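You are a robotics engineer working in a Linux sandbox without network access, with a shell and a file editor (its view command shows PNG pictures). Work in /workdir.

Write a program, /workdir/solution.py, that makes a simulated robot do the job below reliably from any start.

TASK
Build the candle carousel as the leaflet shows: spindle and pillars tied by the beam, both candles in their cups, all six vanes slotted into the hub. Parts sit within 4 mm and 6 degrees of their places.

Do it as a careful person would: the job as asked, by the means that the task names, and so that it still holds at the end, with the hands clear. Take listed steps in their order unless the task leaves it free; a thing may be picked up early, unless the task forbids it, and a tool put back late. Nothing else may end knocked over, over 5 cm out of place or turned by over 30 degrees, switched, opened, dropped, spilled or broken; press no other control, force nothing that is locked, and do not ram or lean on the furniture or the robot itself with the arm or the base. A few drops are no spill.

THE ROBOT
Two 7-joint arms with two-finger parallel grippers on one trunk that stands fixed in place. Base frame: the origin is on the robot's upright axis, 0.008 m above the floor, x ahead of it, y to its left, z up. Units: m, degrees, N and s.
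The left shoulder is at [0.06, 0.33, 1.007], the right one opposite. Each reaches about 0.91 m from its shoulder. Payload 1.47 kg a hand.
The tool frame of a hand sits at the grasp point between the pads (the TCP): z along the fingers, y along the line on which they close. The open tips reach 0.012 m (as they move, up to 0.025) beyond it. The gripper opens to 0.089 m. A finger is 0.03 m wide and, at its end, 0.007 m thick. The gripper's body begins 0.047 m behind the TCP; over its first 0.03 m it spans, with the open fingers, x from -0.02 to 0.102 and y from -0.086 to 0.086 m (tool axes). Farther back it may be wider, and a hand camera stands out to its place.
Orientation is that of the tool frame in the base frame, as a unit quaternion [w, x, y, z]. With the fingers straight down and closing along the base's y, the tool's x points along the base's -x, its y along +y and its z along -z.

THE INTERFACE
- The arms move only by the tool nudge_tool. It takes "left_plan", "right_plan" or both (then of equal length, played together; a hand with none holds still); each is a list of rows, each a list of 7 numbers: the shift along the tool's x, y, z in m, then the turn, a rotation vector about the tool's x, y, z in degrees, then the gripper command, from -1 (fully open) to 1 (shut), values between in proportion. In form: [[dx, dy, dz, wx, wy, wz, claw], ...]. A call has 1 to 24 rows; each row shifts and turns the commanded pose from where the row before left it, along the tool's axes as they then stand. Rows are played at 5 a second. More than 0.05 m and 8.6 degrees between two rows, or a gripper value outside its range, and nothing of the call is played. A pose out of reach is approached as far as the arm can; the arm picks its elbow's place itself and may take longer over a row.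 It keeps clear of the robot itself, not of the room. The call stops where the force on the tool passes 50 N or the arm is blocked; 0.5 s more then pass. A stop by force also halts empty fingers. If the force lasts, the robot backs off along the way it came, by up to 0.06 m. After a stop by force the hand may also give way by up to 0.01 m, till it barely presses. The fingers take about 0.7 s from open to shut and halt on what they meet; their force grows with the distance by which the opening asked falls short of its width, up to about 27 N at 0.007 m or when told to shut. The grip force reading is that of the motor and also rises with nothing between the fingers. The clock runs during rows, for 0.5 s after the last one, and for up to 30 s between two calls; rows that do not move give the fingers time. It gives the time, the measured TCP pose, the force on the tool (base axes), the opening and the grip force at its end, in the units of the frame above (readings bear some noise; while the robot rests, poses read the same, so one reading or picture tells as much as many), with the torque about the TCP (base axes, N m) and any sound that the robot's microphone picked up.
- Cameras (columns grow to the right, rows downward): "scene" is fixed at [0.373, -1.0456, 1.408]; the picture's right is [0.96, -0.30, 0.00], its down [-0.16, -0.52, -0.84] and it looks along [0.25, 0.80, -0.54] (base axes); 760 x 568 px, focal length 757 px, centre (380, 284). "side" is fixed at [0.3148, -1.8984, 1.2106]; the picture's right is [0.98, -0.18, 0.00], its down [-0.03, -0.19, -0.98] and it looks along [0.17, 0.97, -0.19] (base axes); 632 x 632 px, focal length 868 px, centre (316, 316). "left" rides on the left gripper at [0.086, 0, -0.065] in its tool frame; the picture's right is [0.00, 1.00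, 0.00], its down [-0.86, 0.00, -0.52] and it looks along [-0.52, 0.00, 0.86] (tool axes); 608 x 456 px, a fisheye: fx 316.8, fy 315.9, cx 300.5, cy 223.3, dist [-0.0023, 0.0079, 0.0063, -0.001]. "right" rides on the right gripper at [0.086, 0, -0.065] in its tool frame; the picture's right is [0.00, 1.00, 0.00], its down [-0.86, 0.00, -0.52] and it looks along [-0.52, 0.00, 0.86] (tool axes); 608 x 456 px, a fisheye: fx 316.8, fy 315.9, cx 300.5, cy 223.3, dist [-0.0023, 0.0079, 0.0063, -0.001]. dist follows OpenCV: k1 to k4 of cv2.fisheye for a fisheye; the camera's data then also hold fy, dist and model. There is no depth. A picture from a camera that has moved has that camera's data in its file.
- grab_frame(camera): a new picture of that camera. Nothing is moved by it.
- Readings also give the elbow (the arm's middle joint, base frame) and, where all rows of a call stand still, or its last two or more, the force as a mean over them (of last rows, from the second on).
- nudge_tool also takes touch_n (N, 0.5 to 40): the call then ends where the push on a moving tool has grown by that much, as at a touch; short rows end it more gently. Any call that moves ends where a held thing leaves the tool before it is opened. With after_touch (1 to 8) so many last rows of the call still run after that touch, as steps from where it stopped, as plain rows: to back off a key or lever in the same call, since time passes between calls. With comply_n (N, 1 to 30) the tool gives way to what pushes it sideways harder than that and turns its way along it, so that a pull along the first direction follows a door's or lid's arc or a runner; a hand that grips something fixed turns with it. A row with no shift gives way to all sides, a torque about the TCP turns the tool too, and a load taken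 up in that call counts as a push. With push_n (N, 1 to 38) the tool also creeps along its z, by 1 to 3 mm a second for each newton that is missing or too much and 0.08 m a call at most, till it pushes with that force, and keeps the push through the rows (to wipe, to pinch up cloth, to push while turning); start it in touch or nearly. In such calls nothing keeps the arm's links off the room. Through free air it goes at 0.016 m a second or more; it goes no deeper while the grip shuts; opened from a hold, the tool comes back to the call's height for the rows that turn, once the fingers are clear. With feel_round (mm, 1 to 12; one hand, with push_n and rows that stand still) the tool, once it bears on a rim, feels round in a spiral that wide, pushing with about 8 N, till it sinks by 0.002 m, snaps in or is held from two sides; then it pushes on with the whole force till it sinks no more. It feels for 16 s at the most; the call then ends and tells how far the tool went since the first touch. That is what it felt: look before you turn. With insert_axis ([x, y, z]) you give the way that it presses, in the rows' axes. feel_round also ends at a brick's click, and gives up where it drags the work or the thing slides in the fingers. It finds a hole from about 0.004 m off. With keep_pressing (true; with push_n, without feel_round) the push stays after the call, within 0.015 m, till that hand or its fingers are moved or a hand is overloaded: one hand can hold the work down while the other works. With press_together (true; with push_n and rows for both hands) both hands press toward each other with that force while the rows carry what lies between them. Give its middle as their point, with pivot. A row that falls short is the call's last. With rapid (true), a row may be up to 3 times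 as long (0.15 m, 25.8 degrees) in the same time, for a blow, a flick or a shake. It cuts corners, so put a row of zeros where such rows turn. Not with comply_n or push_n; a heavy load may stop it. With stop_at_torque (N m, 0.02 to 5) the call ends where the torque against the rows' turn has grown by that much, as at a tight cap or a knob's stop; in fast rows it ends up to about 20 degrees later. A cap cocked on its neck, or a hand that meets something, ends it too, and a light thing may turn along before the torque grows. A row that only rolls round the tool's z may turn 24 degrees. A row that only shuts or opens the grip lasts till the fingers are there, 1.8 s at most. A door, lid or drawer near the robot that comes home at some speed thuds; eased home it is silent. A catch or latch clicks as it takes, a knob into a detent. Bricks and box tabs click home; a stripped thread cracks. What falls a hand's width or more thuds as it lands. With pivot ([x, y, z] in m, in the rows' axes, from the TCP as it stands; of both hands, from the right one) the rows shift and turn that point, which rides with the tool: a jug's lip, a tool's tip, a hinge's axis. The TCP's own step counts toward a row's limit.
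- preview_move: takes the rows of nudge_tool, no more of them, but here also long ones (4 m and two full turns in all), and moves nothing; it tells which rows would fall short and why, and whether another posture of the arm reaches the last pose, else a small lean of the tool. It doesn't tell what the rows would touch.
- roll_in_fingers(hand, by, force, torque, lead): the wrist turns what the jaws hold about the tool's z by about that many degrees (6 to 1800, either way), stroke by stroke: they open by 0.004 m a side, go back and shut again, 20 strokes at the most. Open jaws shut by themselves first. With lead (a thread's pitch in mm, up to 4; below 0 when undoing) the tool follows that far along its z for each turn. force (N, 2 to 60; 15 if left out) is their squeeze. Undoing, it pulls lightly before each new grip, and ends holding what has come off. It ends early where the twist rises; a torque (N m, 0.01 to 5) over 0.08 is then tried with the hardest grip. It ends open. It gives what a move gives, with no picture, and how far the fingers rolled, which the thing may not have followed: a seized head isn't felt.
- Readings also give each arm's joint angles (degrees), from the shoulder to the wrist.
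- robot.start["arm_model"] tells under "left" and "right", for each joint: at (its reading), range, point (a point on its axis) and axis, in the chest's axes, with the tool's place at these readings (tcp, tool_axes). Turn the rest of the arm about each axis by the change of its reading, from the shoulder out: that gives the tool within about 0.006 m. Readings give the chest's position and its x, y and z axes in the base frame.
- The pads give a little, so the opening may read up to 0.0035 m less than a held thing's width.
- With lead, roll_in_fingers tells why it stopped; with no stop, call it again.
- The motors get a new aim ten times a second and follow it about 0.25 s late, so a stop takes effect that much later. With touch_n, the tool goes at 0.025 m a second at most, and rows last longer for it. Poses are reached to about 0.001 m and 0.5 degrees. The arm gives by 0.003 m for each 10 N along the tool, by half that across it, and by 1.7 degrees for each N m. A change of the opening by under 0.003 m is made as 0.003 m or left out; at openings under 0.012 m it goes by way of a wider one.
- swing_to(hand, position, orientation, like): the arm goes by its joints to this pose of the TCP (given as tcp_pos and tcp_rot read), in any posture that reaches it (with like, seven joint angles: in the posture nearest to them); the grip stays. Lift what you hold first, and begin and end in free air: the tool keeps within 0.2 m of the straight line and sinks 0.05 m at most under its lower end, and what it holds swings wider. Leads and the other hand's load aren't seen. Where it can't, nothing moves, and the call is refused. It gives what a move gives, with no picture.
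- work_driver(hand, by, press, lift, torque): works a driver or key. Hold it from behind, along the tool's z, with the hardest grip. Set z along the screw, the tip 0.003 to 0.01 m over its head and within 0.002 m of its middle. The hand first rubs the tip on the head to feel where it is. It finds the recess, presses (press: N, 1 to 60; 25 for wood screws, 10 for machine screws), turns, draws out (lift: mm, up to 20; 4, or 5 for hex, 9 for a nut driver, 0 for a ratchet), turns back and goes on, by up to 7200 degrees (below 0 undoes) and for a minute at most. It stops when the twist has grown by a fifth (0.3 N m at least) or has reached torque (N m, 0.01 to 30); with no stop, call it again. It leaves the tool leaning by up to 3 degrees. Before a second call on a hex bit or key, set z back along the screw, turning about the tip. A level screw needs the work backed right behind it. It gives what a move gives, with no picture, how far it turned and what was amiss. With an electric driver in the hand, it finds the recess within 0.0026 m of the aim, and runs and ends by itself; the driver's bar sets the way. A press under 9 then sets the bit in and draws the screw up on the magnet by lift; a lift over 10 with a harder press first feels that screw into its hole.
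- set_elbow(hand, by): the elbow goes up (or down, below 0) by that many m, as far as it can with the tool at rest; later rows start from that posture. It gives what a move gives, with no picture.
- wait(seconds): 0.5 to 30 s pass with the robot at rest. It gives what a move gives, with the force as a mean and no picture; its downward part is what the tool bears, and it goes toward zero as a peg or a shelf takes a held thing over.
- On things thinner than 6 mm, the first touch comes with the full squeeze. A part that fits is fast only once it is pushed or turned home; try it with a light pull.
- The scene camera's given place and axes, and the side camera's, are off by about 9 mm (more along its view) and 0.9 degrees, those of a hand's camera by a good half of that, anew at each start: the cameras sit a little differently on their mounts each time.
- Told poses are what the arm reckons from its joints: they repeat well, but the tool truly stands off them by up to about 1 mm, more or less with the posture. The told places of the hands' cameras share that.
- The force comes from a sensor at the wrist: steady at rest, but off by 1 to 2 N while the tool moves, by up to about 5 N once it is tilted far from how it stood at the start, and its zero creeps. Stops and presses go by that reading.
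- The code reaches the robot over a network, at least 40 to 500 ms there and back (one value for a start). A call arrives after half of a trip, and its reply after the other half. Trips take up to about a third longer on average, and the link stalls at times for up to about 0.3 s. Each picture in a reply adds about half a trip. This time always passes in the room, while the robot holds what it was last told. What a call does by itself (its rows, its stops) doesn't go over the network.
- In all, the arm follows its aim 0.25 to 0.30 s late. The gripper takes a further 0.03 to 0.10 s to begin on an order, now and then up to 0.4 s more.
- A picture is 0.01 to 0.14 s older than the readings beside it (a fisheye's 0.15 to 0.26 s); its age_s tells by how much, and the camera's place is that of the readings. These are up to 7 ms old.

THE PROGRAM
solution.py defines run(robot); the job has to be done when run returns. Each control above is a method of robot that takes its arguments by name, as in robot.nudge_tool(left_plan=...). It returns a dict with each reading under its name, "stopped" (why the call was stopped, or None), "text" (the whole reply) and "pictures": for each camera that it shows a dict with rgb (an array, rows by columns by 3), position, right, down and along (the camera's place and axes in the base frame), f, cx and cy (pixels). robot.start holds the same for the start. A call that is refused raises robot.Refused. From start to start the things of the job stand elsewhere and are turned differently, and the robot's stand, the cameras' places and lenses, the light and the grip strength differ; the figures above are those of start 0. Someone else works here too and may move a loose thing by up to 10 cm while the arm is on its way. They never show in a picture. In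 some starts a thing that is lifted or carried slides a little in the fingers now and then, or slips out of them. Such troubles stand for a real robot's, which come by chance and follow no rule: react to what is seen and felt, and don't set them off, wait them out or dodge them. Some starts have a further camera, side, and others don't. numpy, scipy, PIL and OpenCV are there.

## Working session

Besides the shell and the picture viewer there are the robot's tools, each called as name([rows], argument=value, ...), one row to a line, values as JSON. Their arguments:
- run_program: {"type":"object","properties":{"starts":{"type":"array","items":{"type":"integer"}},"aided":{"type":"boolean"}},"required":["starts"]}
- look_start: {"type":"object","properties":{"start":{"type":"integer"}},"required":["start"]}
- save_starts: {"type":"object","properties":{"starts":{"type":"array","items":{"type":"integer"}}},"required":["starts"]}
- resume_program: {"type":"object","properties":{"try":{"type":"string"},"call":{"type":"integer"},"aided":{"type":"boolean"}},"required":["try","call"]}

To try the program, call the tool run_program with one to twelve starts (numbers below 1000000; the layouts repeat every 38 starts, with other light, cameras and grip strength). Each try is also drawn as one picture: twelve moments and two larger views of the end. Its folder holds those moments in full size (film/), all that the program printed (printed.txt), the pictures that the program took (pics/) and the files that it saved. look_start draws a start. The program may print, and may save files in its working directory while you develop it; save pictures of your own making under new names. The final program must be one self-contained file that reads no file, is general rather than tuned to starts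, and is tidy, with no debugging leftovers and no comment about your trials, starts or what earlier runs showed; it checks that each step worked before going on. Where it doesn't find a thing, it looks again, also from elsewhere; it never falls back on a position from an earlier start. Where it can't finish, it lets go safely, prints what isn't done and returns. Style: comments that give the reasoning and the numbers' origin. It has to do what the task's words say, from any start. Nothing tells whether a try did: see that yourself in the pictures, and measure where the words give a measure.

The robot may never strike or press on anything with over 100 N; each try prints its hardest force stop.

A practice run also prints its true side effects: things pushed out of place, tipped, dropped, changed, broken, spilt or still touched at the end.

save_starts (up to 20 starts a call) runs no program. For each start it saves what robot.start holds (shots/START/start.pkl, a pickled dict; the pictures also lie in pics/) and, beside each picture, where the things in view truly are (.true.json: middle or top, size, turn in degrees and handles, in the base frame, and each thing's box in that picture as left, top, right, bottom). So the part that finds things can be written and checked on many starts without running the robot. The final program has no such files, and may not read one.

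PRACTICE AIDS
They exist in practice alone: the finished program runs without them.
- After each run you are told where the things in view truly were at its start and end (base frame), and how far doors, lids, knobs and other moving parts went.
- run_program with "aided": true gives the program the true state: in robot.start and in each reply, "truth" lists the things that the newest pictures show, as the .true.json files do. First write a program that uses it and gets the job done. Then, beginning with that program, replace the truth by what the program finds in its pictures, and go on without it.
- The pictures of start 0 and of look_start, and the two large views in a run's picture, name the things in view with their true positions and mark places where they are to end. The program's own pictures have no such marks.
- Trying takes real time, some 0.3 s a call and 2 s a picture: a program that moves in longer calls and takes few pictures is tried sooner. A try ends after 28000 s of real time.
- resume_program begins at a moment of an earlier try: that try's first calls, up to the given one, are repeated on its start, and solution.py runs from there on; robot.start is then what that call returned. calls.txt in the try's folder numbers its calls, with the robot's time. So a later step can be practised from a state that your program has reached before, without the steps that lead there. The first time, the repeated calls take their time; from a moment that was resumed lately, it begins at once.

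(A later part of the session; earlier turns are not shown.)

```bash
cd /workdir && cat src/a_geom.py src/b_shape.py src/c_parts.py
```

```text
"""Builds the candle carousel in the leaflet's order: spindle, pillars, candles, beam, hub, vanes.

Every part has a small model. The hand cameras find the parts by their paint, and then fit the
models' edges to the pictures. The joints have less play than the arms have error, so one hand
holds each part just over its seat while the other looks at it from two sides; it is lowered by
touch, and let go only when it both feels and looks home. Whatever goes amiss (a part that was
moved, has slid or has fallen) ends the step; the table is then looked over anew, and the work
goes on from what is found there.
"""

import collections
import contextlib
import functools
import itertools

import cv2
import numpy as np
from scipy.linalg import block_diag
from scipy.sparse.csgraph import dijkstra
from scipy.spatial import cKDTree
from scipy.spatial.distance import cdist
from scipy.spatial.transform import Rotation

MM = 0.001
X, Y, Z = np.eye(3)


# ======================================================================================
# Poses: 4 x 4 matrices, metres and degrees
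# ======================================================================================

def shift(x=0.0, y=0.0, z=0.0):
    pose = np.eye(4)
    pose[:3, 3] = x, y, z
    return pose


def turn(axis, degrees):
    pose = np.eye(4)
    pose[:3, :3] = cv2.Rodrigues(np.radians(degrees) * np.asarray(axis, float))[0]
    return pose


def frame(origin, z_axis, x_hint):
    """The pose at origin with that z axis, and its x axis as near to x_hint as can be."""
    z_axis = unit(z_axis)
    y_axis = unit(np.cross(z_axis, x_hint))
    pose = shift(*origin)
    pose[:3, :3] = np.column_stack([np.cross(y_axis, z_axis), y_axis, z_axis])
    return pose


def twist(vector):
    """The pose made by a shift (m) and a rotation vector (radians)."""
    pose = shift(*vector[:3])
    pose[:3, :3] = cv2.Rodrigues(np.array(vector[3:], float))[0]
    return pose


def untwist(pose):
    return np.r_[pose[:3, 3], Rotation.from_matrix(pose[:3, :3]).as_rotvec()]


def inverse(pose):
    result = np.eye(4)
    result[:3, :3] = pose[:3, :3].T
    result[:3, 3] = -pose[:3, 3] @ pose[:3, :3]
    return result


def apply(pose, points):
    return np.asarray(points) @ pose[:3, :3].T + pose[:3, 3]


def rotate(pose, vectors):
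    return np.asarray(vectors) @ pose[:3, :3].T


def length(vectors):
    return np.sqrt(np.einsum('...i,...i', vectors, vectors))


def unit(vectors):
    return np.asarray(vectors) / np.maximum(length(vectors), 1e-12)[..., None]


def apart(a, b):
    """Distance and angle between two poses."""
    step = untwist(inverse(a) @ b)
    return length(step[:3]), np.degrees(length(step[3:]))


def between(a, b, share):
    return a @ twist(share * untwist(inverse(a) @ b))


def angle_between(a, b):
    return np.degrees(np.arccos(np.clip(np.sum(unit(a) * unit(b), -1), -1, 1)))


def bearing(vector):
    return np.degrees(np.arctan2(vector[1], vector[0]))


def heading(degrees):
    return np.array([np.cos(np.radians(degrees)), np.sin(np.radians(degrees)), 0.0])


def wrap(degrees, period=360):
    return (degrees + period / 2) % period - period / 2


# ======================================================================================
# Shapes: the edges that a picture shows of a thing, and the solids that it fills
# ======================================================================================

class Shape:
    """A rigid thing. The builders take millimetres; all that is stored is in metres.

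    edges:  points on its edges, each with its tangent and the normals of the two faces
    flanks: slices of turned surfaces, whose outline depends on where the camera is
    solids: boxes and cylinders, for hiding what is behind and for keeping clear
    """

    def __init__(self, name):
        self.name = name
        self.edges, self.edge_paints = [], []
        self.flanks, self.flank_paints = [], []
        self.solids, self.solid_paints = [], []

    def edge(self, start, end, face_a, face_b, paint, pose=np.eye(4)):
        start, end = np.array(start, float), np.array(end, float)
        size = length(end - start)
        count = int(np.clip(round(size / 2.3), 1, 14))
        # Corners are rounded by the lens's blur, so the points keep off both ends.
        margin = min(0.7, 0.25 * size) / size
        for share in margin + (1 - 2 * margin) * (np.arange(count) + 0.5) / count:
            point = apply(pose, (start + share * (end - start)) * MM)
            self.edges.append([point, *rotate(pose, unit([end - start, face_a, face_b]))])
            self.edge_paints.append(paint)

    def prism(self, outline, bottom, top, paint, pose=np.eye(4), lid=True, walls=True,
              skip=()):
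        """The edges of an anticlockwise outline drawn out along z, less the sides in skip."""
        corners = np.c_[np.array(outline, float), np.zeros(len(outline))]
        following = np.roll(corners, -1, 0)
        normals = unit(np.cross(following - corners, Z))
        for i, (a, b) in enumerate(zip(corners, following)):
            if lid and i not in skip:
                self.edge(a + top * Z, b + top * Z, Z, normals[i], paint, pose)
            if walls and i not in skip:
                self.edge(a + bottom * Z, b + bottom * Z, -Z, normals[i], paint, pose)
            if walls and top - bottom > 4 and np.cross(normals[i - 1], normals[i])[2] > 0.5:
                self.edge(a + bottom * Z, a + top * Z, normals[i - 1], normals[i], paint, pose)

    def lathe(self, profile, paint, at=(0, 0), rims=(), solid=True, flanks=True):
        """A turned profile of (radius, height), anticlockwise; rims lists its sharp corners."""
        profile = np.array(profile, float)
        steps = np.diff(profile, axis=0)
        centre = np.array([*at, 0.0])
        for i in rims:
            radius, height = profile[i]
            count = int(np.clip(radius * 2.5, 16, 64))
            for angle in np.arange(count) * 360 / count:
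                out = heading(angle)
                faces = [unit(dz * out - dr * Z) for dr, dz in steps[i - 1:i + 1]]
                self.edges.append([(centre + radius * out + height * Z) * MM,
                                   np.cross(Z, out), *faces])
                self.edge_paints.append(paint)
        for (radius, height), (dr, dz) in zip(profile, steps):
            count = int(np.clip(round(dz / 2.3), 0, 20)) if flanks else 0
            for share in (np.arange(count) + 0.8) / (count + 0.6):
                self.flanks.append([*(centre + (height + share * dz) * Z) * MM,
                                    (radius + share * dr) * MM, dr / dz])
                self.flank_paints.append(paint)
            if solid and dz > 0.9:
                self.cylinder(min(radius, radius + dr), height, height + dz, paint, at)

    def box(self, xs, ys, zs, paint, pose=np.eye(4), round_=False):
        spans = np.array([xs, ys, zs], float) * MM
        half = np.abs(spans[:, 1] - spans[:, 0]) / 2
        self.solids.append((inverse(pose @ shift(*spans.mean(1))), half, round_))
        self.solid_paints.append(paint)

    def slab(self, xs, ys, zs, paint, pose=np.eye(4)):
        """A box with all its edges."""
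        self.prism([(xs[0], ys[0]), (xs[1], ys[0]), (xs[1], ys[1]), (xs[0], ys[1])], *zs, paint, pose)
        self.box(xs, ys, zs, paint, pose)

    def cylinder(self, radius, bottom, top, paint, at=(0, 0)):
        self.box((at[0] - radius, at[0] + radius), (at[1] - radius, at[1] + radius),
                 (bottom, top), paint, round_=True)

    def finish(self):
        self.edges = np.array(self.edges, float).reshape(-1, 4, 3)
        self.flanks = np.array(self.flanks, float).reshape(-1, 5)
        self.edge_paints = np.array(self.edge_paints, int)
        self.flank_paints = np.array(self.flank_paints, int)
        self.into, self.halves, self.round = (np.array(c) for c in zip(*self.solids))
        signs = np.array(list(itertools.product((-1, 1), repeat=3)))
        corners = np.vstack([apply(inverse(into), signs * half) for into, half, _ in self.solids])
        self.middle = (corners.min(0) + corners.max(0)) / 2
        self.extent = (corners.max(0) - corners.min(0)) / 2
        self.radius = length(corners - self.middle).max()
        self.balls = np.vstack([self.fill(*solid) for solid in self.solids])
        return self

    @staticmethod
    def fill(into, half, round_):
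        """Balls (x, y, z, radius) that stand for a solid; they bulge a little to cover its edges."""
        radius = max(half.min(), 3 * MM)
        lines = [np.linspace(-room, room, 1 + int(np.ceil(room / (0.75 * radius))))
                 for room in np.maximum(half - radius, 0)]
        centres = np.array(list(itertools.product(*lines)))
        if round_:
            centres = centres[length(centres[:, :2]) <= max(half[0] - 0.5 * radius, 0)]
        return np.c_[apply(inverse(into), centres), np.full(len(centres), 1.25 * radius)]

    def distances(self, points):
        """Signed distances of points (in the shape's frame) from each of its solids."""
        result = np.empty((len(self.solids), len(points)))
        for row, (into, half, round_) in zip(result, self.solids):
            local = into[:3, :3] @ points.T + into[:3, 3:]
            over = np.abs(local) - half[:, None]
            if round_:
                over = np.array([np.hypot(local[0], local[1]) - half[0], over[2]])
            row[:] = length(np.maximum(over, 0).T) + np.minimum(over.max(0), 0)
        return result

    def distance(self, points):
        return self.distances(points).min(0)

    def hides(self, eye, points, grow):
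        """Which of the sight lines from eye to points pass through the solids, grown so much."""
        start = (self.into[:, :3, :3] @ eye + self.into[:, :3, 3])[:, None]
        ray = (points - eye) @ self.into[:, :3, :3].transpose(0, 2, 1) + 1e-12
        half = np.maximum(self.halves + grow, 1e-5)[:, None]
        first, second = (-half - start) / ray, (half - start) / ray
        enter, leave = np.minimum(first, second).max(2), np.maximum(first, second).min(2)
        flat = (ray[..., :2] ** 2).sum(2)
        nearest = -(ray[..., :2] * start[..., :2]).sum(2) / flat
        chord = nearest ** 2 - ((start[..., :2] ** 2).sum(2) - half[..., 0] ** 2) / flat
        chord = np.where(self.round[:, None], np.sign(chord) * np.sqrt(np.abs(chord)), np.inf)
        enter, leave = np.maximum(enter, nearest - chord), np.minimum(leave, nearest + chord)
        return (np.maximum(enter, 0) < np.minimum(leave, 1)).any(0)

    def outline(self, eye):
        """The edges seen from eye: points, unit vectors across the edge (outward), paints,
        and whether the edge stands against a background or is a crease between two faces."""
        points, tangents, face_a, face_b = self.edges.transpose(1, 0, 2)
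        to_eye = unit(eye - points)
        facing = np.array([(face_a * to_eye).sum(1), (face_b * to_eye).sum(1)])
        # Next to a face seen edge on, a crease melts into the outline and can't be told from it.
        crease = (facing.min(0) > 0.2) & ((face_a * face_b).sum(1) < 0.6)
        shown = (facing.max(0) > 0.03) & ((facing.min(0) < 0) | crease)
        groups = [(points[shown], tangents[shown], (face_a + face_b)[shown],
                   self.edge_paints[shown], facing.min(0)[shown] < 0)]
        centres, radii, slopes = self.flanks[:, :3], self.flanks[:, 3:4], self.flanks[:, 4:]
        level = (eye - centres) * [1, 1, 0]
        cosine = (radii + slopes * (eye - centres)[:, 2:]) / (length(level)[:, None] + 1e-9)
        shown = np.abs(cosine[:, 0]) < 0.8
        sine = np.sqrt(np.maximum(1 - cosine ** 2, 0))
        for side in (-1, 1):
            out = cosine * unit(level) + side * sine * np.cross(Z, unit(level))
            groups.append(((centres + radii * out)[shown], unit(Z + slopes * out)[shown],
                           out[shown], self.flank_paints[shown], shown[shown]))
        points, tangents, outward, paints, free = (np.concatenate(c) for c in zip(*groups))
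        across = np.cross(unit(points - eye), tangents)
        shown = (length(across) > 0.25) & ~self.hides(eye, points, -0.15 * MM)
        across = unit(across) * np.where((across * outward).sum(1) < 0, -1, 1)[:, None]
        return points[shown], across[shown], paints[shown], free[shown]


# ======================================================================================
# The parts: paints, measures (mm, taken from close pictures) and ways to hold them
# ======================================================================================

ANY, RED, WOOD, BROWN, BRASS, WHITE, BLACK, BLUE = range(8)


def ramp(values, zero, one):
    return np.clip((values - zero) / (one - zero), 0, 1)


def hues(rgb):
    """Log ratios of red and of blue to green, which shade and exposure leave alone."""
    logs = np.log(cv2.GaussianBlur(rgb.astype(np.float32), (0, 0), 0.7) + 6)
    return logs[..., [0, 2]] - logs[..., [1]]


def colour_cast(rgb):
    """How far a camera's hues are off, going by the blue table top."""
    hue = hues(rgb)
    blue = hue[(hue[..., 1] - hue[..., 0] > 0.15) & (rgb[..., 1] > 50)]
    return np.median(blue, 0) - [-0.18, 0.15] if len(blue) > 10000 else np.zeros(2)


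def paint_maps(rgb, cast):
    """For each paint, how well each pixel matches it; the bounds lie between the paints' hues."""
    red, blue = (hues(rgb) - cast.astype(np.float32)).transpose(2, 0, 1)
    bright = rgb.max(2).astype(np.float32)
    warm, ruddy = ramp(red - blue, 0.15, 0.35), red + 0.7 * blue
    return np.array([
        np.full(red.shape, 0.7),
        ramp(red + 1.3 * blue, 0.2, 0.45),
        warm * ramp(ruddy, 0.135, 0.085) * ramp(ruddy, -0.17, -0.09),
        warm * ramp(ruddy, 0.07, 0.12) * ramp(ruddy, 0.45, 0.3),
        warm * ramp(ruddy, -0.03, -0.15),
        ramp(np.hypot(red - 0.03, blue + 0.05), 0.18, 0.1) * ramp(bright, 55, 85),
        ramp(bright, 90, 60),
        ramp(blue - red, 0.05, 0.15)], np.float32)


SOCKET_SPAN, CUP_SPAN = 68, 71            # from the base's middle, along its x and its y
PLATE_TOP, SOCKET_TOP, BEARING_TOP = 18.7, 34, 38
PEG, PILLAR_LENGTH, SPINDLE_LENGTH = 12, 166, 200
BEAM_HEIGHT = 13
HUB_FLAT, HUB_HEIGHT = 26, 22
VANE_HALF = 5.9                           # half the height and width of a vane's root
BLADE_TWIST = 35


def mirrored(half):
    """An outline from its half at negative y."""
    return half + [(x, -y) for x, y in half[::-1] if y]


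def base_shape():
    shape = Shape('base')
    shape.lathe([(0, 3), (97, 3), (97, 9.6), (91.7, 9.6), (91.7, PLATE_TOP), (0, PLATE_TOP)],
                BROWN, rims=(1, 2, 4), flanks=False)
    for side in (-1, 1):
        shape.lathe([(11.8, PLATE_TOP), (11.8, 33.7), (5, 33.7), (5, PLATE_TOP)],
                    RED, (side * SOCKET_SPAN, 0), rims=(1, 2))
        shape.lathe([(16.4, PLATE_TOP), (16.4, 24.2), (10, 24.2), (10, 33.8), (7.7, 33.8)],
                    BRASS, (0, side * CUP_SPAN), rims=(1, 3))
    shape.lathe([(8.8, PLATE_TOP), (8.8, BEARING_TOP), (3, BEARING_TOP)], BRASS, rims=(1,))
    return shape.finish()


def spindle_shape():
    shape = Shape('spindle')
    shape.lathe([(0, 0), (2.4, 0), (2.4, 23.3)], ANY, rims=(1,))
    shape.lathe([(0, 23.3), (43.8, 23.3), (43.8, 27.7), (0, 27.7)], WHITE, rims=(1, 2))
    shape.lathe([(6.5, 27.7), (6.5, 133.5), (0, 133.5)], WOOD, rims=(1,))
    shape.lathe([(2.5, 133.5), (2.5, 199.6), (0, 199.6)], ANY, rims=(1,))
    # The figures on the disc may stand any way round, so they count as one drum.
    shape.cylinder(38, 33, 46, ANY)
    shape.cylinder(32, 46, 72, ANY)
    return shape.finish()


def pillar_shape():
    shape = Shape('pillar')
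    foot = [(0, 0.3), (4.45, 0.3), (4.45, 12.3), (9, 12.3), (9, 20), (6.4, 25), (8.3, 30), (7, 35)]
    shape.lathe(foot + [(r, PILLAR_LENGTH - z) for r, z in foot[::-1]], WOOD, rims=(1, 3, 12, 14))
    return shape.finish()


def candle_shape():
    shape = Shape('candle')
    shape.lathe([(0, 0), (6.9, 0), (6.9, 63.6), (1, 72), (0, 72)], RED, rims=(1, 2))
    return shape.finish()


def beam_shape():
    shape = Shape('beam')
    shape.slab((-83.9, 83.9), (-11.95, 11.95), (0.1, BEAM_HEIGHT - 0.1), RED)
    for x, radius in ((-SOCKET_SPAN, 4.7), (0, 2.9), (SOCKET_SPAN, 4.7)):
        shape.lathe([(11, BEAM_HEIGHT), (radius, BEAM_HEIGHT), (radius, 0), (11, 0)],
                    RED, (x, 0), rims=(1, 2))
    return shape.finish()


SLOT = mirrored([(0, -2.9), (-3.7, -2.9), (-3.7, -5.3), (-10.3, -5.3)])


def hub_shape():
    shape = Shape('hub')
    half_side = HUB_FLAT * np.tan(np.pi / 6)
    side = np.array([(0, -half_side)] + SLOT) + [HUB_FLAT, 0]
    outline = np.vstack([side @ turn(Z, 60 * k)[:2, :2].T for k in range(6)])
    shape.prism(outline, 0, HUB_HEIGHT, RED, walls=False)
    shape.prism(outline[::len(side)], 0, HUB_HEIGHT, RED, lid=False)
    shape.lathe([(3, 10), (3, 0), (10, 0)], RED, rims=(1,))
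    for k in range(3):
        shape.box((-HUB_FLAT, HUB_FLAT), (-half_side, half_side), (0, HUB_HEIGHT), RED, turn(Z, 60 * k))
    return shape.finish()


def vane_shape():
    """The origin lies in the slot's mouth, x runs to the blade's tip."""
    shape = Shape('vane')
    heights = (-VANE_HALF, VANE_HALF)
    shape.prism(mirrored([(-9.7, -4.78), (-4, -4.78), (-4, -2.53), (0.6, -2.53)]), *heights,
                WOOD, skip=(3,))
    shape.prism(mirrored([(0.6, -2.53), (0.6, -VANE_HALF), (24, -VANE_HALF)]), -5.65, 5.65,
                WOOD, skip=(5,))
    shape.box((-9.7, -4), (-4.78, 4.78), heights, WOOD)
    shape.box((-5, 2), (-2.53, 2.53), heights, WOOD)
    shape.box((0.6, 24), heights, (-5.65, 5.65), WOOD)
    blade = turn(X, BLADE_TWIST)
    shape.prism(mirrored([(24, -7.8), (74.2, -19.7), (82, -11.9), (84.1, 0)]), -1.2, 1.2,
                WOOD, blade, skip=(6,))
    for start, end, half_width in ((23, 82, 7.6), (35, 82, 10.4), (48, 80, 13.5), (61, 77, 16.6)):
        shape.box((start, end), (-half_width, half_width), (-1.2, 1.2), WOOD, blade)
    return shape.finish()


def plank_shape(name, long, wide, high):
    shape = Shape(name)
    shape.slab((-long / 2, long / 2), (-wide / 2, wide / 2), (0, high), BROWN)
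    return shape.finish()


def leaflet_shape():
    """A tent of card whose printed side faces -y."""
    shape = Shape('leaflet')
    front = shift(y=-96 * MM) @ turn(X, -20)
    shape.prism([(-210, 0), (210, 0), (210, 2), (-210, 2)], 0, 281, WHITE, front)
    # Its foot stands out against the table; the rest is as pale as the wall behind it.
    shape.box((-210, 210), (0, 3), (0, 30), WHITE, front)
    shape.box((-210, 210), (0, 3), (30, 281), ANY, front)
    shape.box((-210, 210), (-3, 0), (0, 281), ANY, shift(y=96 * MM) @ turn(X, 20))
    return shape.finish()


def finger_root(gap):
    """A finger hangs on a 55 mm link, so it comes forward as it shuts (mm along the tool's z)."""
    return -90.9 + np.sqrt(55 ** 2 - (gap / 2 - 9) ** 2)


FINGER_LENGTH, FINGER_HALF = 59.5, 15


@functools.lru_cache(64)
def hand_shape(gap):
    """The gripper in the tool frame at an opening in mm, with its camera and the last link."""
    shape = Shape('hand')
    y, z = gap / 2, finger_root(gap)
    for side in (turn(Z, 0), turn(Z, 180)):
        finger = side @ shift(0, (y + 0.1) * MM, z * MM)
        pad = [(-14.6, 24), (14.6, 24), (14.6, 57.4), (12.6, 59.4), (-12.6, 59.4), (-14.6, 57.4)]
        shape.prism(pad, -6.8, 0, BLACK, finger @ turn(X, 90), walls=False, skip=(0, 2, 4))
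        for x in (-1, 1):
            shape.edge((16 * x, 6.8, 47), (16 * x, 6.8, 57), x * X, Y, BLACK, finger)
            shape.edge((15.3 * x, 2, 59), (15.3 * x, 7, 59), x * X, Z, BLACK, finger)
            shape.edge((14 * x, 8, 43.45), (14 * x, 11, 43.45), x * X, Z, BLACK, finger)
        shape.box((-14.6, 14.6), (0, 6.8), (36, 58.8), BLACK, finger)
        shape.box((-14, 14), (0.5, 11.5), (15, 43.4), BLACK, finger)
        shape.box((-16, 16), (3, 22), (6, 24), BLACK, finger)
        shape.box((-12, 12), (12, 34), (-8, 12), BLACK, finger)
        for start, end, half_width in (((0, 35, -91), (0, y + 26, z), 7),
                                       ((0, 20, -76), (0, y + 11, z + 15), 16)):
            link = side @ frame(np.array(start) * MM, np.subtract(end, start), X)
            shape.box((-half_width, half_width), (-7, 7), (0, 55), BLACK, link)
    shape.box((-21, 21), (-50, 50), (-110, -47), WHITE)
    shape.box((-32, 32), (-48, 48), (-150, -88), WHITE)
    shape.cylinder(40, -290, -135, WHITE)
    shape.box((-62, -30), (-16, 16), (-114, -72), BLACK)
    shape.finish()
    # The camera and its stalk are there to be kept clear of; they hide nothing from the camera.
    stalk = np.array([(93, 0, -75, 27), (68, 0, -102, 13), (50, 0, -118, 13)]) * MM
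    shape.balls = np.vstack([shape.balls, stalk])
    return shape


BASE, SPINDLE, PILLAR, CANDLE = base_shape(), spindle_shape(), pillar_shape(), candle_shape()
BEAM, HUB, VANE = beam_shape(), hub_shape(), vane_shape()
RAIL, BLOCK = plank_shape('rail', 276, 40, 26), plank_shape('block', 280, 60, 23)
LEAFLET = leaflet_shape()
RODS = SPINDLE, PILLAR, CANDLE

DOWN = turn(X, 180)    # fingers down, camera toward +x


def raised(mm):
    return shift(z=mm * MM)


# How each thing rests above the table top, and the turn after which it looks the same again.
RESTS = {
    BASE: [(raised(0), 180)], RAIL: [(raised(0), 180)], BLOCK: [(raised(0), 180)],
    LEAFLET: [(turn(Z, -160), 140)],
    SPINDLE: [(raised(0), 1), (raised(1.2) @ turn(Y, 29.5), 360), (raised(49) @ turn(Y, 103.5), 360)],
    PILLAR: [(raised(10), 1), (raised(9) @ turn(Y, 90), 180)],
    # By its paint alone a lying candle is the same both ways round, so each way is fitted.
    CANDLE: [(raised(5), 1), (raised(0), 1)] + [(raised(7) @ turn(Y, way), 180) for way in (90, -90)],
    BEAM: [(raised(0), 180), (raised(12) @ turn(X, 90), 180)],
    HUB: [(raised(0), 60), (raised(HUB_HEIGHT) @ turn(X, 180), 60), (raised(HUB_FLAT) @ turn(Y, 90), 360)],
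    VANE: [(raised(20.1) @ turn(Y, 3), 360), (raised(11) @ turn(Y, 6.5) @ turn(X, -33.5), 360)],
}
# The rests in which a part is put down to be taken anew.
LAYOVERS = {shape: rests[1:] for shape, rests in RESTS.items()} | {HUB: RESTS[HUB]}
# No grasp reaches the beam both on its side and flat. Let go at a lean of over 28 degrees, it tips flat.
LAYOVERS[BEAM] = [RESTS[BEAM][0], (raised(9) @ turn(X, 48), 360)]


def tumbles(shape):
    """Rests after a fall: at any slope, on the table or on a plank or the base, some 22 mm up."""
    slopes, rolls = {PILLAR: (range(20, 91, 10), [0]), CANDLE: (range(0, 151, 15), [0]),
                     SPINDLE: (range(0, 121, 12), [0]), HUB: (range(0, 181, 20), [0]),
                     BEAM: (range(0, 61, 10), range(0, 180, 45)),
                     VANE: (range(-48, 49, 16), range(0, 180, 30))}[shape]
    poses = [turn(Y, slope) @ turn(X, roll) for slope in slopes for roll in rolls]
    return [(shift(z=floor - (apply(pose, shape.balls[:, :3])[:, 2] - 0.8 * shape.balls[:, 3]).min()) @ pose, 360)
            for pose in poses for floor in (2 * MM, 22 * MM)]


ROUND = [turn(Z, angle) for angle in range(0, 360, 15)]
# The poses, in a part's own frame, in which it is the same as before.
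SYMMETRIES = {
    SPINDLE: ROUND, CANDLE: ROUND, BASE: ROUND,
    PILLAR: ROUND + [raised(PILLAR_LENGTH) @ turn(X, 180) @ spin for spin in ROUND],
    BEAM: [side @ spin for side in (raised(0), raised(BEAM_HEIGHT) @ turn(X, 180)) for spin in ROUND[::12]],
    HUB: ROUND[::4], VANE: [turn(X, 0), turn(X, 180)],
}

# The leaflet's steps in their order: where each part sits on the base, or a vane on the hub.
NEEDLE_TIP, HUB_HOLE = 220.2, 16
SEATS = {
    SPINDLE: [raised(NEEDLE_TIP - SPINDLE_LENGTH)],
    PILLAR: [shift(x=side * SOCKET_SPAN * MM) @ raised(21) for side in (-1, 1)],
    CANDLE: [shift(y=side * CUP_SPAN * MM) @ raised(20.3) for side in (-1, 1)],
    BEAM: [raised(174.6)],
    HUB: [raised(NEEDLE_TIP - HUB_HOLE)],
    VANE: [turn(Z, 60 * k) @ shift(x=25.85 * MM) @ raised(16.1) for k in range(6)],
}
# The turns about its upright axis with which a part may go into its seat.
SPINS = {SPINDLE: ROUND, PILLAR: ROUND, CANDLE: ROUND, BEAM: ROUND[::12], HUB: ROUND, VANE: ROUND[:1]}


class Grasp:
    """The tool's pose on a part, the fingers closing along the part's y on width (mm).

    The tool points down, leaning toward +x by pitch. The fingers' lowest corner, or for a
    pitch of 0 the middle of their ends, lies at (x, z). They open by slack a side to get there.
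    """

    def __init__(self, width, pitch, x, z, slack, cost=0.0, turned=np.eye(4), firm=True):
        tip = finger_root(width) + FINGER_LENGTH
        self.pose = (turned @ shift(x * MM, 0, z * MM) @ turn(Y, -pitch) @ DOWN
                     @ shift(np.sign(pitch) * FINGER_HALF * MM, 0, -tip * MM))
        self.width, self.gap, self.cost, self.firm = width, width + 2 * slack, cost, firm
        self.pitch = pitch  # DEV


def crossing(width, height, pitch, beyond, cost, slack=8, firm=True):
    """A grasp on a rod along z, which the tool's axis crosses at height, beyond (mm) from the tips."""
    sine, cosine = np.sin(np.radians(pitch)), np.cos(np.radians(pitch))
    return Grasp(width, pitch, beyond * sine - np.sign(pitch) * FINGER_HALF * cosine,
                 height - beyond * cosine - FINGER_HALF * abs(sine), slack, cost, firm=firm)


def rod_grasps(width, height, pitches, ends):
    """Deep grasps, and shallow ones whose tips end 5.5 mm past the axis, for a rod that lies.
    The loose grasps, at the (width, height) of ends, fetch one that has rolled against something."""
    shallow = [(pitch, (5.5 - FINGER_HALF * np.cos(np.radians(pitch))) / abs(np.sin(np.radians(pitch))))
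               for pitch in (-60, -45, 45, 60, 75, 90)]
    return ([crossing(width, height, pitch, 12, 0.4 * (pitch < 0)) for pitch in pitches]
            + [crossing(width, height, pitch, beyond, 2.0 - abs(pitch) / 90) for pitch, beyond in shallow]
            + [crossing(*end, 90, 5.5, 4.0, slack=3, firm=False) for end in [(width, height), *ends]])


def slab_grasps(width, lowest, turned):
    """Grasps on a flat part, with the pads' patch about its middle."""
    return [Grasp(width, pitch, np.sign(pitch) * (abs(pitch) - 45) / 3.5, lowest, 7,
                  (abs(pitch) / 70) ** 2 + 0.3 * (pitch < 0), turn(Z, turned)) for pitch in (-35, -20, 0, 20, 35, 50, 62)]


def beam_grasps():
    """The loose grasps take a fallen beam by an end, or on its side by the top of its broad faces."""
    on_side = inverse(shift(0, BEAM_HEIGHT / 2 * MM, 12 * MM) @ turn(X, 90))
    return (slab_grasps(24, 2, 0) + [Grasp(24, 0, x, 2, 3, 4.0, firm=False) for x in (-60, 60)]
            + [Grasp(BEAM_HEIGHT, pitch, x, 12.5, 5, 1 + abs(x) / 20, on_side, firm=False)
               for pitch, x in ((-30, -8), (0, 0), (30, 8), (0, -60), (0, 60))])


def hub_grasps():
    """The loose grasps are for a fallen hub. Across two corners it is turned over, a quarter
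    turn at a time; by its faces it is fetched, standing on edge, from where it has rolled."""
    on_edge = inverse(shift(0, -HUB_HEIGHT / 2 * MM) @ turn(Z, 90) @ RESTS[HUB][2][0])
    return (slab_grasps(2 * HUB_FLAT, 3, 30) + [Grasp(HUB_HEIGHT, 0, 0, 30, 5, 4.0, on_edge, firm=False)]
            + [Grasp(60, pitch, (pitch - 50) / 3, 3, 6, 1.0, side, firm=False)
               for pitch in (30, 45, 60) for side, _ in RESTS[HUB][:2]])


def vane_grasps():
    """A finger is wider than a vane's root, so only its corner dips in between hub and blade,
    with the camera over the tenon. The loose grasps pinch a lying vane by its root's edges."""
    grasps = []
    for z, pitches, cost in ((-3.5, (35, 42, 50, 58), 0.0), (-1.0, (24, 32, 40, 50, 58), 0.8)):
        for pitch in pitches:
            slope = np.tan(np.radians(pitch))
            nearest, farthest = (6.6 - z) / slope, 21.8 - (5.5 - z) * slope
            grasps.append(Grasp(2 * VANE_HALF, pitch, -(nearest + farthest) / 2, z, 3,
                                cost + ((pitch - 40) / 30) ** 2, turn(Z, 180)))
    for roll, pitch, end in itertools.product((18, 34, 50), (-25, 0, 25, 45), (0, 180)):
        grasps.append(Grasp(15.5, pitch, (11 if pitch else 8) * np.cos(np.radians(end)), -5.5, 7,
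                            1.0 + abs(roll - 34) / 30, turn(X, roll) @ turn(Z, end), firm=False))
    return grasps


GRASPS = {
    SPINDLE: rod_grasps(13, 112, (-45, -30, 30, 45, 60, 75), [(13, 92), (5, 5)]),
    PILLAR: (rod_grasps(14, 100, (-40, 35, 50, 65, 80), [(18, 18)])
             + [crossing(18, 148, pitch, 12, 1.5) for pitch in (0, 20)]),
    CANDLE: rod_grasps(14, 52, (-30, -15, 0, 15, 30, 45, 60), [(14, 5), (14, 30)]),
    BEAM: beam_grasps(), HUB: hub_grasps(), VANE: vane_grasps(),
}
HANDLES = GRASPS[VANE][:4]
```

```bash
cd /workdir && cat src/h_scene.py src/i_plan.py
```

```text
# ======================================================================================
# The scene: what lies where, and what is built
# ======================================================================================

MOUNT_DOUBT = doubt((4, 4, 7), 0.5)    # a good half of the fixed cameras' 9 mm and 0.9 degrees
STANCE_DOUBT = doubt(0.7, 0.2)         # the tool stands off its told pose by up to about 1 mm
# How a seated part can shift and lean, with about 0.5 mm of play all round in each joint.
PLAY = {
    SPINDLE: doubt(0.3, (1, 1, 0.01)), PILLAR: doubt(0.3, (0.4, 0.4, 0.01)), CANDLE: doubt(0.4, (1, 1, 0.01)),
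    BEAM: doubt(0.7, 0.5), HUB: doubt((1, 1, 0.4), (2.5, 2.5, 4), raised(HUB_HOLE)), VANE: doubt(0.3, 2.5),
}
TIED_PLAY = doubt(0.3, (0.15, 0.15, 0.01))    # the spindle's, with its needle through the beam
SEAT_DOUBT = doubt((1, 1, 2), 0.5)            # a part may have stopped short of the bottom
SWAY_DOUBT = doubt((5, 5, 0), (0, 0, 3))      # the frame's top can go 12 mm aside
REACH = (0.22, -0.85), (1.05, 0.85)           # the corners of what the arms can reach
SURE = 0.5    # the share of a thing's outline that has to show for it to count as seen

# Rounds of places to look from: x, y toward the arm's side, and the tool's yaw and pitch.
# Each round is a zigzag, so that no two things stay in line with all of its views.
LOOKOUTS = [((0.64, 0.45, -20, 32), (0.62, 0.05, -50, 30), (0.42, 0.2, 0, 48)),
            ((0.4, 0.5, -30, 25), (0.66, 0.25, 10, 40), (0.36, 0.02, -20, 35)),
            ((0.52, 0.62, -50, 40), (0.7, 0.14, -25, 28), (0.3, 0.3, -10, 30))]


def lifted(pose, height):
    return shift(z=height) @ pose


def steepness(sights):
    """A cost for directions to look from: a little above level gives the plain table as a background."""
    return 6 * (sights[:, 2] - 0.4) ** 2


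def swayed(shape, seat, sway):
    """A seat when the frame leans so that the needle's tip is off by sway.

    The frame stands upright by its own weight, but if the loaded hub is pushed about 5 mm
    aside, it sags to the end of its play and stays there.
    """
    foot = shift(*seat[:2, 3]) @ raised(NEEDLE_TIP - SPINDLE_LENGTH)
    leaning = foot @ twist(np.r_[0, 0, 0, np.cross(Z, sway) / (SPINDLE_LENGTH * MM)]) @ inverse(foot) @ seat
    if shape is BEAM:
        leaning[:3, :3] = seat[:3, :3]
    return seat if shape in (CANDLE, VANE) else leaning


def lean_of(part):
    """How far aside the needle's tip is, going by the spindle, the beam or the hub."""
    middle = apply(part.pose, part.shape.middle)
    return middle * [1, 1, 0] * SPINDLE_LENGTH / (middle[2] / MM + SPINDLE_LENGTH - NEEDLE_TIP)


def sway_of(part):
    """The same for the whole frame; a small lean is only the part's own play."""
    return lean_of(part) * (length(lean_of(part)) > 3.5 * MM)


class Scene(Cell):
    def __init__(self, robot):
        super().__init__(robot)
        self.base = self.leaflet = None
        self.sway = np.zeros(3)
        self.lookouts = itertools.cycle(LOOKOUTS)
        # Till the table is found, all below the shoulders counts as taken.
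        self.table = Table(self.arms[0].shoulder[2] - 0.03)

    def seated(self, shape):
        return [thing for thing in self.things if thing.shape is shape and thing.bearer]

    def loose(self, shape):
        return [thing for thing in self.things if thing.shape is shape and not thing.bearer]

    def missing(self, shape):
        return len(SEATS[shape]) - len(self.seated(shape) + self.loose(shape))

    def bearer_for(self, shape):
        return next(iter(self.seated(HUB)), None) if shape is VANE else self.base

    def free_seats(self, shape):
        return [seat for seat in SEATS[shape]
                if all(apart(seat, part.pose)[0] > 20 * MM for part in self.seated(shape))]

    def nominal(self, part):
        """The seat that a borne part is nearest to, turned as the part is where it is free to turn."""
        sway = lean_of(*self.seated(BEAM)) if part.shape is SPINDLE and self.seated(BEAM) else self.sway
        seat = swayed(part.shape, min(SEATS[part.shape], key=lambda pose: apart(pose, part.pose)[0]), sway)
        spin = bearing((inverse(seat) @ part.pose)[:, 0])
        count = len(SPINS[part.shape])
        return seat @ turn(Z, spin if count == len(ROUND) else spin - wrap(spin, 360 / count))

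    def at_home(self, part):
        """Whether a borne part is down in its seat, with a margin on the 4 mm that are allowed."""
        distance, angle = apart(self.nominal(part), part.pose)
        return (part.pose - self.nominal(part))[2, 3] < 2.7 * MM and distance < 6 * MM and angle < 7

    def bears_more(self, shape):
        """Whether a part is in place that rests on those of a shape."""
        return bool(self.seated({SPINDLE: BEAM, PILLAR: BEAM, BEAM: HUB, HUB: VANE}.get(shape)))

    def with_borne(self, thing):
        return [each for each in self.things if thing in each.chain()]

    # ---- the whole table ----

    def survey(self):
        """Find everything anew, from more and more places while a part is missing."""
        views, believed = [], {shape: len(self.seated(shape)) for shape in SEATS}
        for _ in LOOKOUTS:
            views += self.look_round(next(self.lookouts))
            self.read_survey(views, believed)
            if not any(self.missing(shape) for shape in SEATS):
                break
        if not self.base:
            raise Mishap('the base was not found')
        for shape in SEATS:
            if len(self.seated(shape)) > believed[shape]:
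                self.inspect(shape)

    def look_round(self, lookouts):
        views = []
        for arm in self.arms:
            if not arm.load:
                arm.set_gap(Arm.OPEN)
            for x, y, yaw, pitch in lookouts:
                pose = (shift(x, y * arm.side, arm.shoulder[2] + 0.09)
                        @ turn(Z, yaw * arm.side) @ turn(Y, -pitch) @ DOWN)
                if self.route(arm, pose, arm.postures(pose[None])[0][0], 80):
                    self.travel(arm, pose)
                    views += self.look(arm)
            self.park(arm)
        return views

    def read_survey(self, views, believed):
        first = self.base is None
        if first:
            self.find_mounts(views)
        chart = Chart(views, *REACH)
        if first:
            shoulder = self.arms[0].shoulder
            height = chart.table_height(shoulder[2] - 0.4, shoulder[2] - 0.15)
            self.table = Table(height, chart.table_outline(height))
        if not self.find_base(chart, first):
            return
        planks = {shape: self.loose(shape) for shape in (BLOCK, RAIL)}
        self.things = [self.base] + [arm.load for arm in self.arms if arm.load]
        self.find_built(views, believed)
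        self.find_leaflet(chart)
        for shape, former in planks.items():
            self.things += find(chart, shape, RESTS[shape], self.table, self.things) or former
        for shape in (SPINDLE, PILLAR, BEAM, HUB, CANDLE, VANE):
            if self.missing(shape):
                self.things += find(chart, shape, RESTS[shape], self.table, self.things, self.missing(shape))
        for shape in SEATS:
            if self.missing(shape) and len(views) > 6:
                unexplained = Chart(views, *REACH, [thing for thing in self.things if BROWN not in thing.shape.solid_paints])
                self.things += find(unexplained, shape, tumbles(shape), self.table, self.things, self.missing(shape), True)
        log('SURVEY', len(views), [(t.shape.name[:2] + '+' * bool(t.bearer), *(apply(t.place, t.shape.middle) * 1e3).round().astype(int).tolist()) for t in self.things])  # DEV

    def find_mounts(self, views):
        """Each camera sits a little off its told place; its own fingers show by how much."""
        for arm in self.arms:
            own = [view for view in views if view.arm is arm]
            for reach, share in ((45, 1.0), (15, 0.1)):
                Fit(own, {arm.mount: share * doubt((4, 4, 7), 0.05)}).hunt(arm.mount, [arm.hand], reach)
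            Fit(own, {arm.mount: MOUNT_DOUBT}).settle([arm.hand])

    def find_base(self, chart, first):
        """The first time, the base also gives the table's height and settles the cameras' mounts."""
        base, views, fits = self.base or Thing(BASE, None), chart.views, []
        poses = [pose for _, pose in chart.candidates(BASE, RESTS[BASE], self.table)[:2]]
        for base.pose in poses + [base.pose] * (not first):
            spread = level_doubt(base, (3, 3, 5 if first else 0.2), (0.01, 0.01, 2))
            fits.append((refine(views, base, self.with_borne(base), spread)[0], base.pose))
        share, base.pose = max(fits, key=lambda fit: fit[0], default=(0, None))
        if share < SURE / 2:
            return False
        doubts = {base: spread} | {view.errors[view.arm]: STANCE_DOUBT / 9 for view in views}
        doubts |= {arm.mount: MOUNT_DOUBT for arm in self.arms if first}
        Fit(views, doubts, self.with_borne(base)).settle([base, *views[0].hands * first], (6, 3, 2))
        self.base, self.table.height = base, base.pose[2, 3]
        log('base', base.pose[:3, 3] * 1e3, '%.2f %d' % agreement(views, base, self.with_borne(base)), *[mmdeg(inverse(a.told_mount) @ a.mount.pose) for a in self.arms])  # DEV
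        return True

    def find_leaflet(self, chart):
        """Its long edges fit anywhere along themselves, so it is placed by its paint."""
        if not self.leaflet or gone(chart.views, self.leaflet, self.things):
            for _, pose in chart.candidates(LEAFLET, RESTS[LEAFLET], self.table)[:1]:
                self.leaflet = Thing(LEAFLET, pose)
                refine(chart.views, self.leaflet, self.things, doubt((15, 15, 0.5), (0.05, 0.05, 3)), 35)
        self.things += filter(None, [self.leaflet])

    def find_built(self, views, believed):
        """The parts in their seats, from the top down, so that what hides a part is known
        before that part is judged. The spindle shows best whether the frame leans."""
        spindle = Thing(SPINDLE, SEATS[SPINDLE][0], bearer=self.base)
        share, _ = refine(views, spindle, self.things, doubt((0.5, 0.5, 1), 2), 16)
        self.sway = sway_of(spindle) * (share > SURE)
        for shape in (HUB, VANE, BEAM):
            self.find_seated(views, shape, believed[shape])
        self.sway *= len(self.seated(BEAM))
        for shape in (PILLAR, SPINDLE, CANDLE):
            self.find_seated(views, shape, believed[shape])

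    def find_seated(self, views, shape, believed):
        """Try a part in each seat. As many as were believed to be there count unless they are
        gone. Others must show clearly while views are few: from above, the beam may pass for the hub."""
        enough = SURE if len(views) > 6 else 0.7
        bearer, fits = self.bearer_for(shape), []
        for seat in SEATS[shape] if bearer else ():
            parts = [Thing(shape, swayed(shape, seat, self.sway) @ turn(Z, spin), bearer=bearer)
                     for spin in (range(0, 60, 10) if shape is HUB else [0])]
            spread = PLAY[shape] + SEAT_DOUBT / 9 + SWAY_DOUBT / 9 * (shape in (HUB, BEAM))
            fits.append(max(((refine(views, part, self.things, spread)[0], part) for part in parts),
                            key=lambda fit: fit[0]))
        for rank, (share, part) in enumerate(sorted(fits, key=lambda fit: -fit[0])):
            log('seat?', shape.name, round(share, 2), mmdeg(inverse(self.nominal(part)) @ part.pose), self.sway * 1e3)  # DEV
            if self.missing(shape) and (share > enough or (rank < believed and not gone(views, part, self.things))):
                self.things.append(part)

    def inspect(self, shape):
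        """Look from close by whether the parts of a shape are right down in their seats, which a
        survey can't tell. One that isn't counts as loose, unless another rests on it."""
        for part in self.seated(shape):
            arm = min(self.arms, key=lambda arm: (bool(arm.load), length(part.place[:3, 3] - arm.shoulder)))
            covers = [(thing.shape, thing.place) for thing in self.standing() if thing is not part]
            points = apply(part.place, part.shape.balls[::4, :3])
            pose, angles = self.vantage(arm, points, steepness, covers, [self.other(arm).angles])
            if pose is not None and not self.bears_more(shape):
                self.travel(arm, pose, angles)
                self.confirm(self.look(arm), part, 4 * SEAT_DOUBT)
                log('INSPECT', shape.name, bool(part.bearer))  # DEV
                self.park(arm)

    # ---- the carousel ----

    def measure(self, views, part=None, spread=None):
        """Fit the carousel to close views, and with it a part that is in doubt by spread.

        The cameras' own places are fitted too, so what comes out well is how things stand to
        each other, which is what a joint needs.
        """
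        things = self.with_borne(self.base) + [part] * bool(part and not part.bearer)
        doubts = {view.errors[view.arm]: STANCE_DOUBT for view in views}
        doubts |= {thing: PLAY[thing.shape] for thing in things if thing.bearer}
        doubts[self.base] = doubt((0.5, 0.5, 0.05), (0.01, 0.01, 0.3))
        if self.seated(BEAM) and not self.seated(HUB):
            doubts |= {spindle: TIED_PLAY for spindle in self.seated(SPINDLE)}
        if part:
            doubts[part] = spread
        fit = Fit(views, doubts, self.things)
        # The topmost part on the spindle's axis is the one that may have moved the most.
        top = (self.seated(HUB) + self.seated(BEAM) + self.seated(SPINDLE))[:1]
        steady = [thing for thing in things if not set(thing.chain()) & {*top, part}]
        hands = [arm.hand for arm in self.arms if arm.load]
        for view in views:
            fit.hunt(view.errors[view.arm], steady, 8, [view])
        if self.seated(BEAM):
            self.follow_sway(views, *top)
        fit.priors |= {thing: self.nominal(thing) for thing in things if thing.bearer}
        fit.settle(steady + hands, (3,))
        for thing in top + [part] * bool(part and part not in top):
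            fit.hunt(thing, self.with_borne(thing), 24)
        fit.settle(things + hands, (3, 2, 2))
        for t in {*top, part} - {None}:  # DEV
            log('  measured', t.shape.name, ['%.2f %d' % agreement([v], t, self.things) for v in views], mmdeg(inverse(fit.priors[t]) @ t.pose), self.sway * 1e3 if self.sway.any() else '')  # DEV
        log('  errors', *[mmdeg(v.errors[v.arm].pose).round(1) for v in views])  # DEV
        log('  shares', *[t.shape.name[:2] + ' %.2f/%d' % agreement(views, t, self.things) for t in things])  # DEV
        snap(views, hands + things + [part] * bool(part), self.things)  # DEV
        for thing in things:
            if thing is not part and gone(views, thing, self.things):
                raise Mishap(f'the {thing.shape.name} is not where it was')

    def confirm(self, views, part, spread):
        """A part stays on its bearer only if close views show it right down in its seat."""
        try:
            self.measure(views, part, PLAY[part.shape] + spread)
        finally:
            log('PLACED', part.shape.name, part.pose[:3, 3] * 1e3, mmdeg(inverse(self.nominal(part)) @ part.pose))  # DEV
            if agreement(views, part, self.things)[0] < SURE or not self.at_home(part):
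                part.pose, part.bearer = part.place, None

    def follow_sway(self, views, top):
        """If the hub or the beam is not about where it was, seek it farther off, and let the
        rest of the frame lean with it."""
        for spread, reach in ((PLAY[top.shape], 24), (PLAY[top.shape] + SWAY_DOUBT, 50), (PLAY[top.shape], 16)):
            Fit(views, {top: spread}, self.things).hunt(top, self.with_borne(top), reach)
            if agreement(views, top, self.things)[0] > SURE:
                break
        self.sway = sway_of(top)
        for part in self.seated(SPINDLE) + self.seated(PILLAR) + self.seated(BEAM):
            if part is not top:
                part.pose = self.nominal(part)


# ======================================================================================
# Planning: which hand takes which part, how, and where to
# ======================================================================================

STAND_OFF = 55 * MM    # the straight stretch to and from a grasp
DETOUR = 3             # what one more carry counts for; an easy carry costs under 1, an awkward one 4

# A part's pose, labelled so that a grasp fits it as it is, and the arm's posture there.
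Stop = collections.namedtuple('Stop', 'cost pose angles')
# One carry. way is the part's pose on its bearer, or None if it is only put down to be taken anew.
Carry = collections.namedtuple('Carry', 'cost part arm grasp start end way')


class Planner(Scene):
    def __init__(self, robot):
        super().__init__(robot)
        self.setbacks = {arm: [] for arm in self.arms}    # postures at which a step has failed

    def efforts(self, arm, poses, gap, skip, near=None):
        """How awkward it is to hold the tool at each of poses and to get there, along the
        fingers or from above; and the postures."""
        angles, costs = np.zeros((len(poses), 7)), np.full(len(poses), np.inf)
        wrists = poses[:, :3, 3] - arm.WRIST * poses[:, :3, 2]
        left = np.flatnonzero((poses[:, 2, 2] < 0.1) & (length(wrists - arm.shoulder) < 0.74))
        if len(left):
            angles[left], costs[left] = arm.postures(poses[left], near)
        for posture in self.setbacks[arm]:
            costs += 1.5 * (np.abs(angles - posture).max(1) < 12)
        for ends, shares in ((poses @ shift(z=-STAND_OFF), (0, 1, 0.2, 0.55)), (lifted(poses, STAND_OFF), (1, 0.45))):
            there = angles.copy()
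            for share in shares:
                left = np.flatnonzero(np.isfinite(costs))
                if not len(left):
                    break
                if share == 1:
                    there[left], short = arm.solve(ends[left], angles[left], 8)
                    costs[left] += np.where(short < 1 * MM, arm.strain(there[left]) / 4, np.inf)
                stations, postures = ((a + share * (b - a))[left] for a, b in ((poses, ends), (angles, there)))
                room = self.clearances(arm, stations, postures, gap, None, skip, [self.other(arm).parked] * (share == 1))
                costs[left] += 0.3 * crowding(room, 20 * MM)
        return costs, angles

    def stops(self, part, poses, labels, arm, grasp):
        """For each of the part's poses, the easiest Stop among its labels."""
        poses = (np.array(poses)[:, None] @ np.array(labels)).reshape(-1, 4, 4)
        costs, angles = self.efforts(arm, poses @ grasp.pose, grasp.gap, [part])
        best = costs.reshape(-1, len(labels)).argmin(1) + np.arange(0, len(poses), len(labels))
        return [Stop(costs[i], poses[i], angles[i]) for i in best]

    def holds(self, part):
        """The (arm, grasp, Stop) by which a part can be taken where it is."""
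        if part.holder:
            return [(part.holder, part.holder.grasp, Stop(0.0, part.place, part.holder.angles))]
        holds = [(arm, grasp, self.stops(part, [part.pose], SYMMETRIES[part.shape], arm, grasp)[0])
                 for arm, grasp in itertools.product(self.arms, GRASPS[part.shape])]
        return sorted((hold for hold in holds if np.isfinite(hold[2].cost)),
                      key=lambda hold: hold[1].cost + hold[2].cost)

    def seating(self, part, ways, arm, grasp):
        """The easiest Stop with the part in one of ways, and that way."""
        bearer = self.bearer_for(part.shape).place
        stop, = self.stops(part, [bearer], ways, arm, grasp)
        return stop if grasp.firm else stop._replace(cost=np.inf), inverse(bearer) @ stop.pose

    def direct(self, parts, ways):
        """The easiest Carry of any of parts into one of ways, or None."""
        best, least = None, np.inf
        for part in parts:
            for arm, grasp, start in self.holds(part):
                if grasp.firm and grasp.cost + start.cost < least:
                    end, way = self.seating(part, ways, arm, grasp)
                    if grasp.cost + start.cost + end.cost < least:
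                        least = grasp.cost + start.cost + end.cost
                        best = Carry(least, part, arm, grasp, start, end, way)
        return best

    def free_spots(self, part, count=2):
        """Places on the table with room all round, not far from the part or from both arms."""
        spots = np.array([(x, y, self.table.height + 10 * MM)
                          for x in np.arange(0.3, 0.75, 0.02) for y in np.arange(-0.6, 0.61, 0.02)])
        room = np.min([thing.shape.distance(apply(inverse(thing.place), spots))
                       for thing in self.standing() if thing is not part]
                      + [[self.table.room(spot) for spot in spots]], 0)
        scores = np.minimum(room, 0.11) - 0.04 * length(spots - part.place[:3, 3]) - 0.1 * length(spots[:, :2] - [0.45, 0])
        scores[room < min(part.shape.radius, 0.07) + 10 * MM] = -np.inf
        for _ in range(count):
            if np.isfinite(scores.max()):
                spot = spots[scores.argmax()]
                scores[length(spots - spot) < 0.2] = -np.inf
                yield spot[:2]

    def layovers(self, part):
        """Poses in which the part could be put down."""
        return [shift(*spot, self.table.height) @ turn(Z, yaw) @ shift(*-apply(rest, part.shape.middle)[:2]) @ rest
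                for spot in self.free_spots(part) for rest, period in LAYOVERS[part.shape]
                for yaw in np.arange(0, period, 30)]

    def indirect(self, part, ways=None):
        """The first Carry of the easiest chain that puts the part down once or twice on its way
        to one of ways; without ways, of the easiest that just puts it down. Or None."""
        layovers, labels = self.layovers(part), SYMMETRIES[part.shape]
        if not layovers:
            return None
        onward = np.zeros(len(layovers))
        if not ways:
            # Fingers that reach past the part keep it from being laid quite down.
            layovers = [lifted(pose, 15 * MM) for pose in layovers]
        else:
            holds = list(itertools.product(self.arms, GRASPS[part.shape]))
            there = np.array([[stop.cost + grasp.cost / 2 for stop in self.stops(part, layovers, labels, arm, grasp)]
                              for arm, grasp in holds])
            seats = np.array([self.seating(part, ways, arm, grasp)[0].cost + grasp.cost / 2 for arm, grasp in holds])
            onward = (there + seats[:, None]).min(0)
            onward = np.minimum(onward, DETOUR + (there + (there + onward).min(1, keepdims=True)).min(0))
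        carries = [Carry(grasp.cost + start.cost + end.cost + more, part, arm, grasp, start, end, None)
                   for arm, grasp, start in self.holds(part)
                   for end, more in zip(self.stops(part, layovers, labels, arm, grasp), onward)]
        return min((carry for carry in carries if np.isfinite(carry.cost)), key=lambda carry: carry.cost, default=None)

    def about_spindle(self, angle):
        return self.base.pose @ turn(Z, angle) @ inverse(self.base.pose)

    def stroke(self, angles):
        """The easiest way to turn the hub by one of angles with a vane for a handle:
        (cost, vane, arm, grasp, Stop, angle), or None."""
        rotor, strokes = self.with_borne(self.seated(HUB)[0]), []
        free = [arm for arm in self.arms if not arm.load]
        for vane, arm, grasp, angle in itertools.product(self.seated(VANE), free, HANDLES, angles):
            arc = np.array([self.about_spindle(part_way) for part_way in np.linspace(0, angle, 5)])
            poses = arc @ vane.place @ grasp.pose
            # Rows can't take the arm from one kind of posture to another.
            costs, postures = self.efforts(arm, poses, grasp.gap, rotor, arm.postures(poses[2:3])[0][0])
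            if np.isfinite(costs.max()) and np.abs(np.diff(postures, axis=0)).max() < 15 + abs(angle) / 2:
                # With the wrist nearly straight, the tool strays from the arc by up to 5 mm.
                cost = costs.max() + grasp.cost + abs(angle) / 200 + ramp(np.abs(postures[:, 5]).min(), 15, 0)
                strokes.append((cost, vane, arm, grasp, Stop(costs[0], vane.place, postures[0]), angle))
        return min(strokes, key=lambda stroke: stroke[0], default=None)
```

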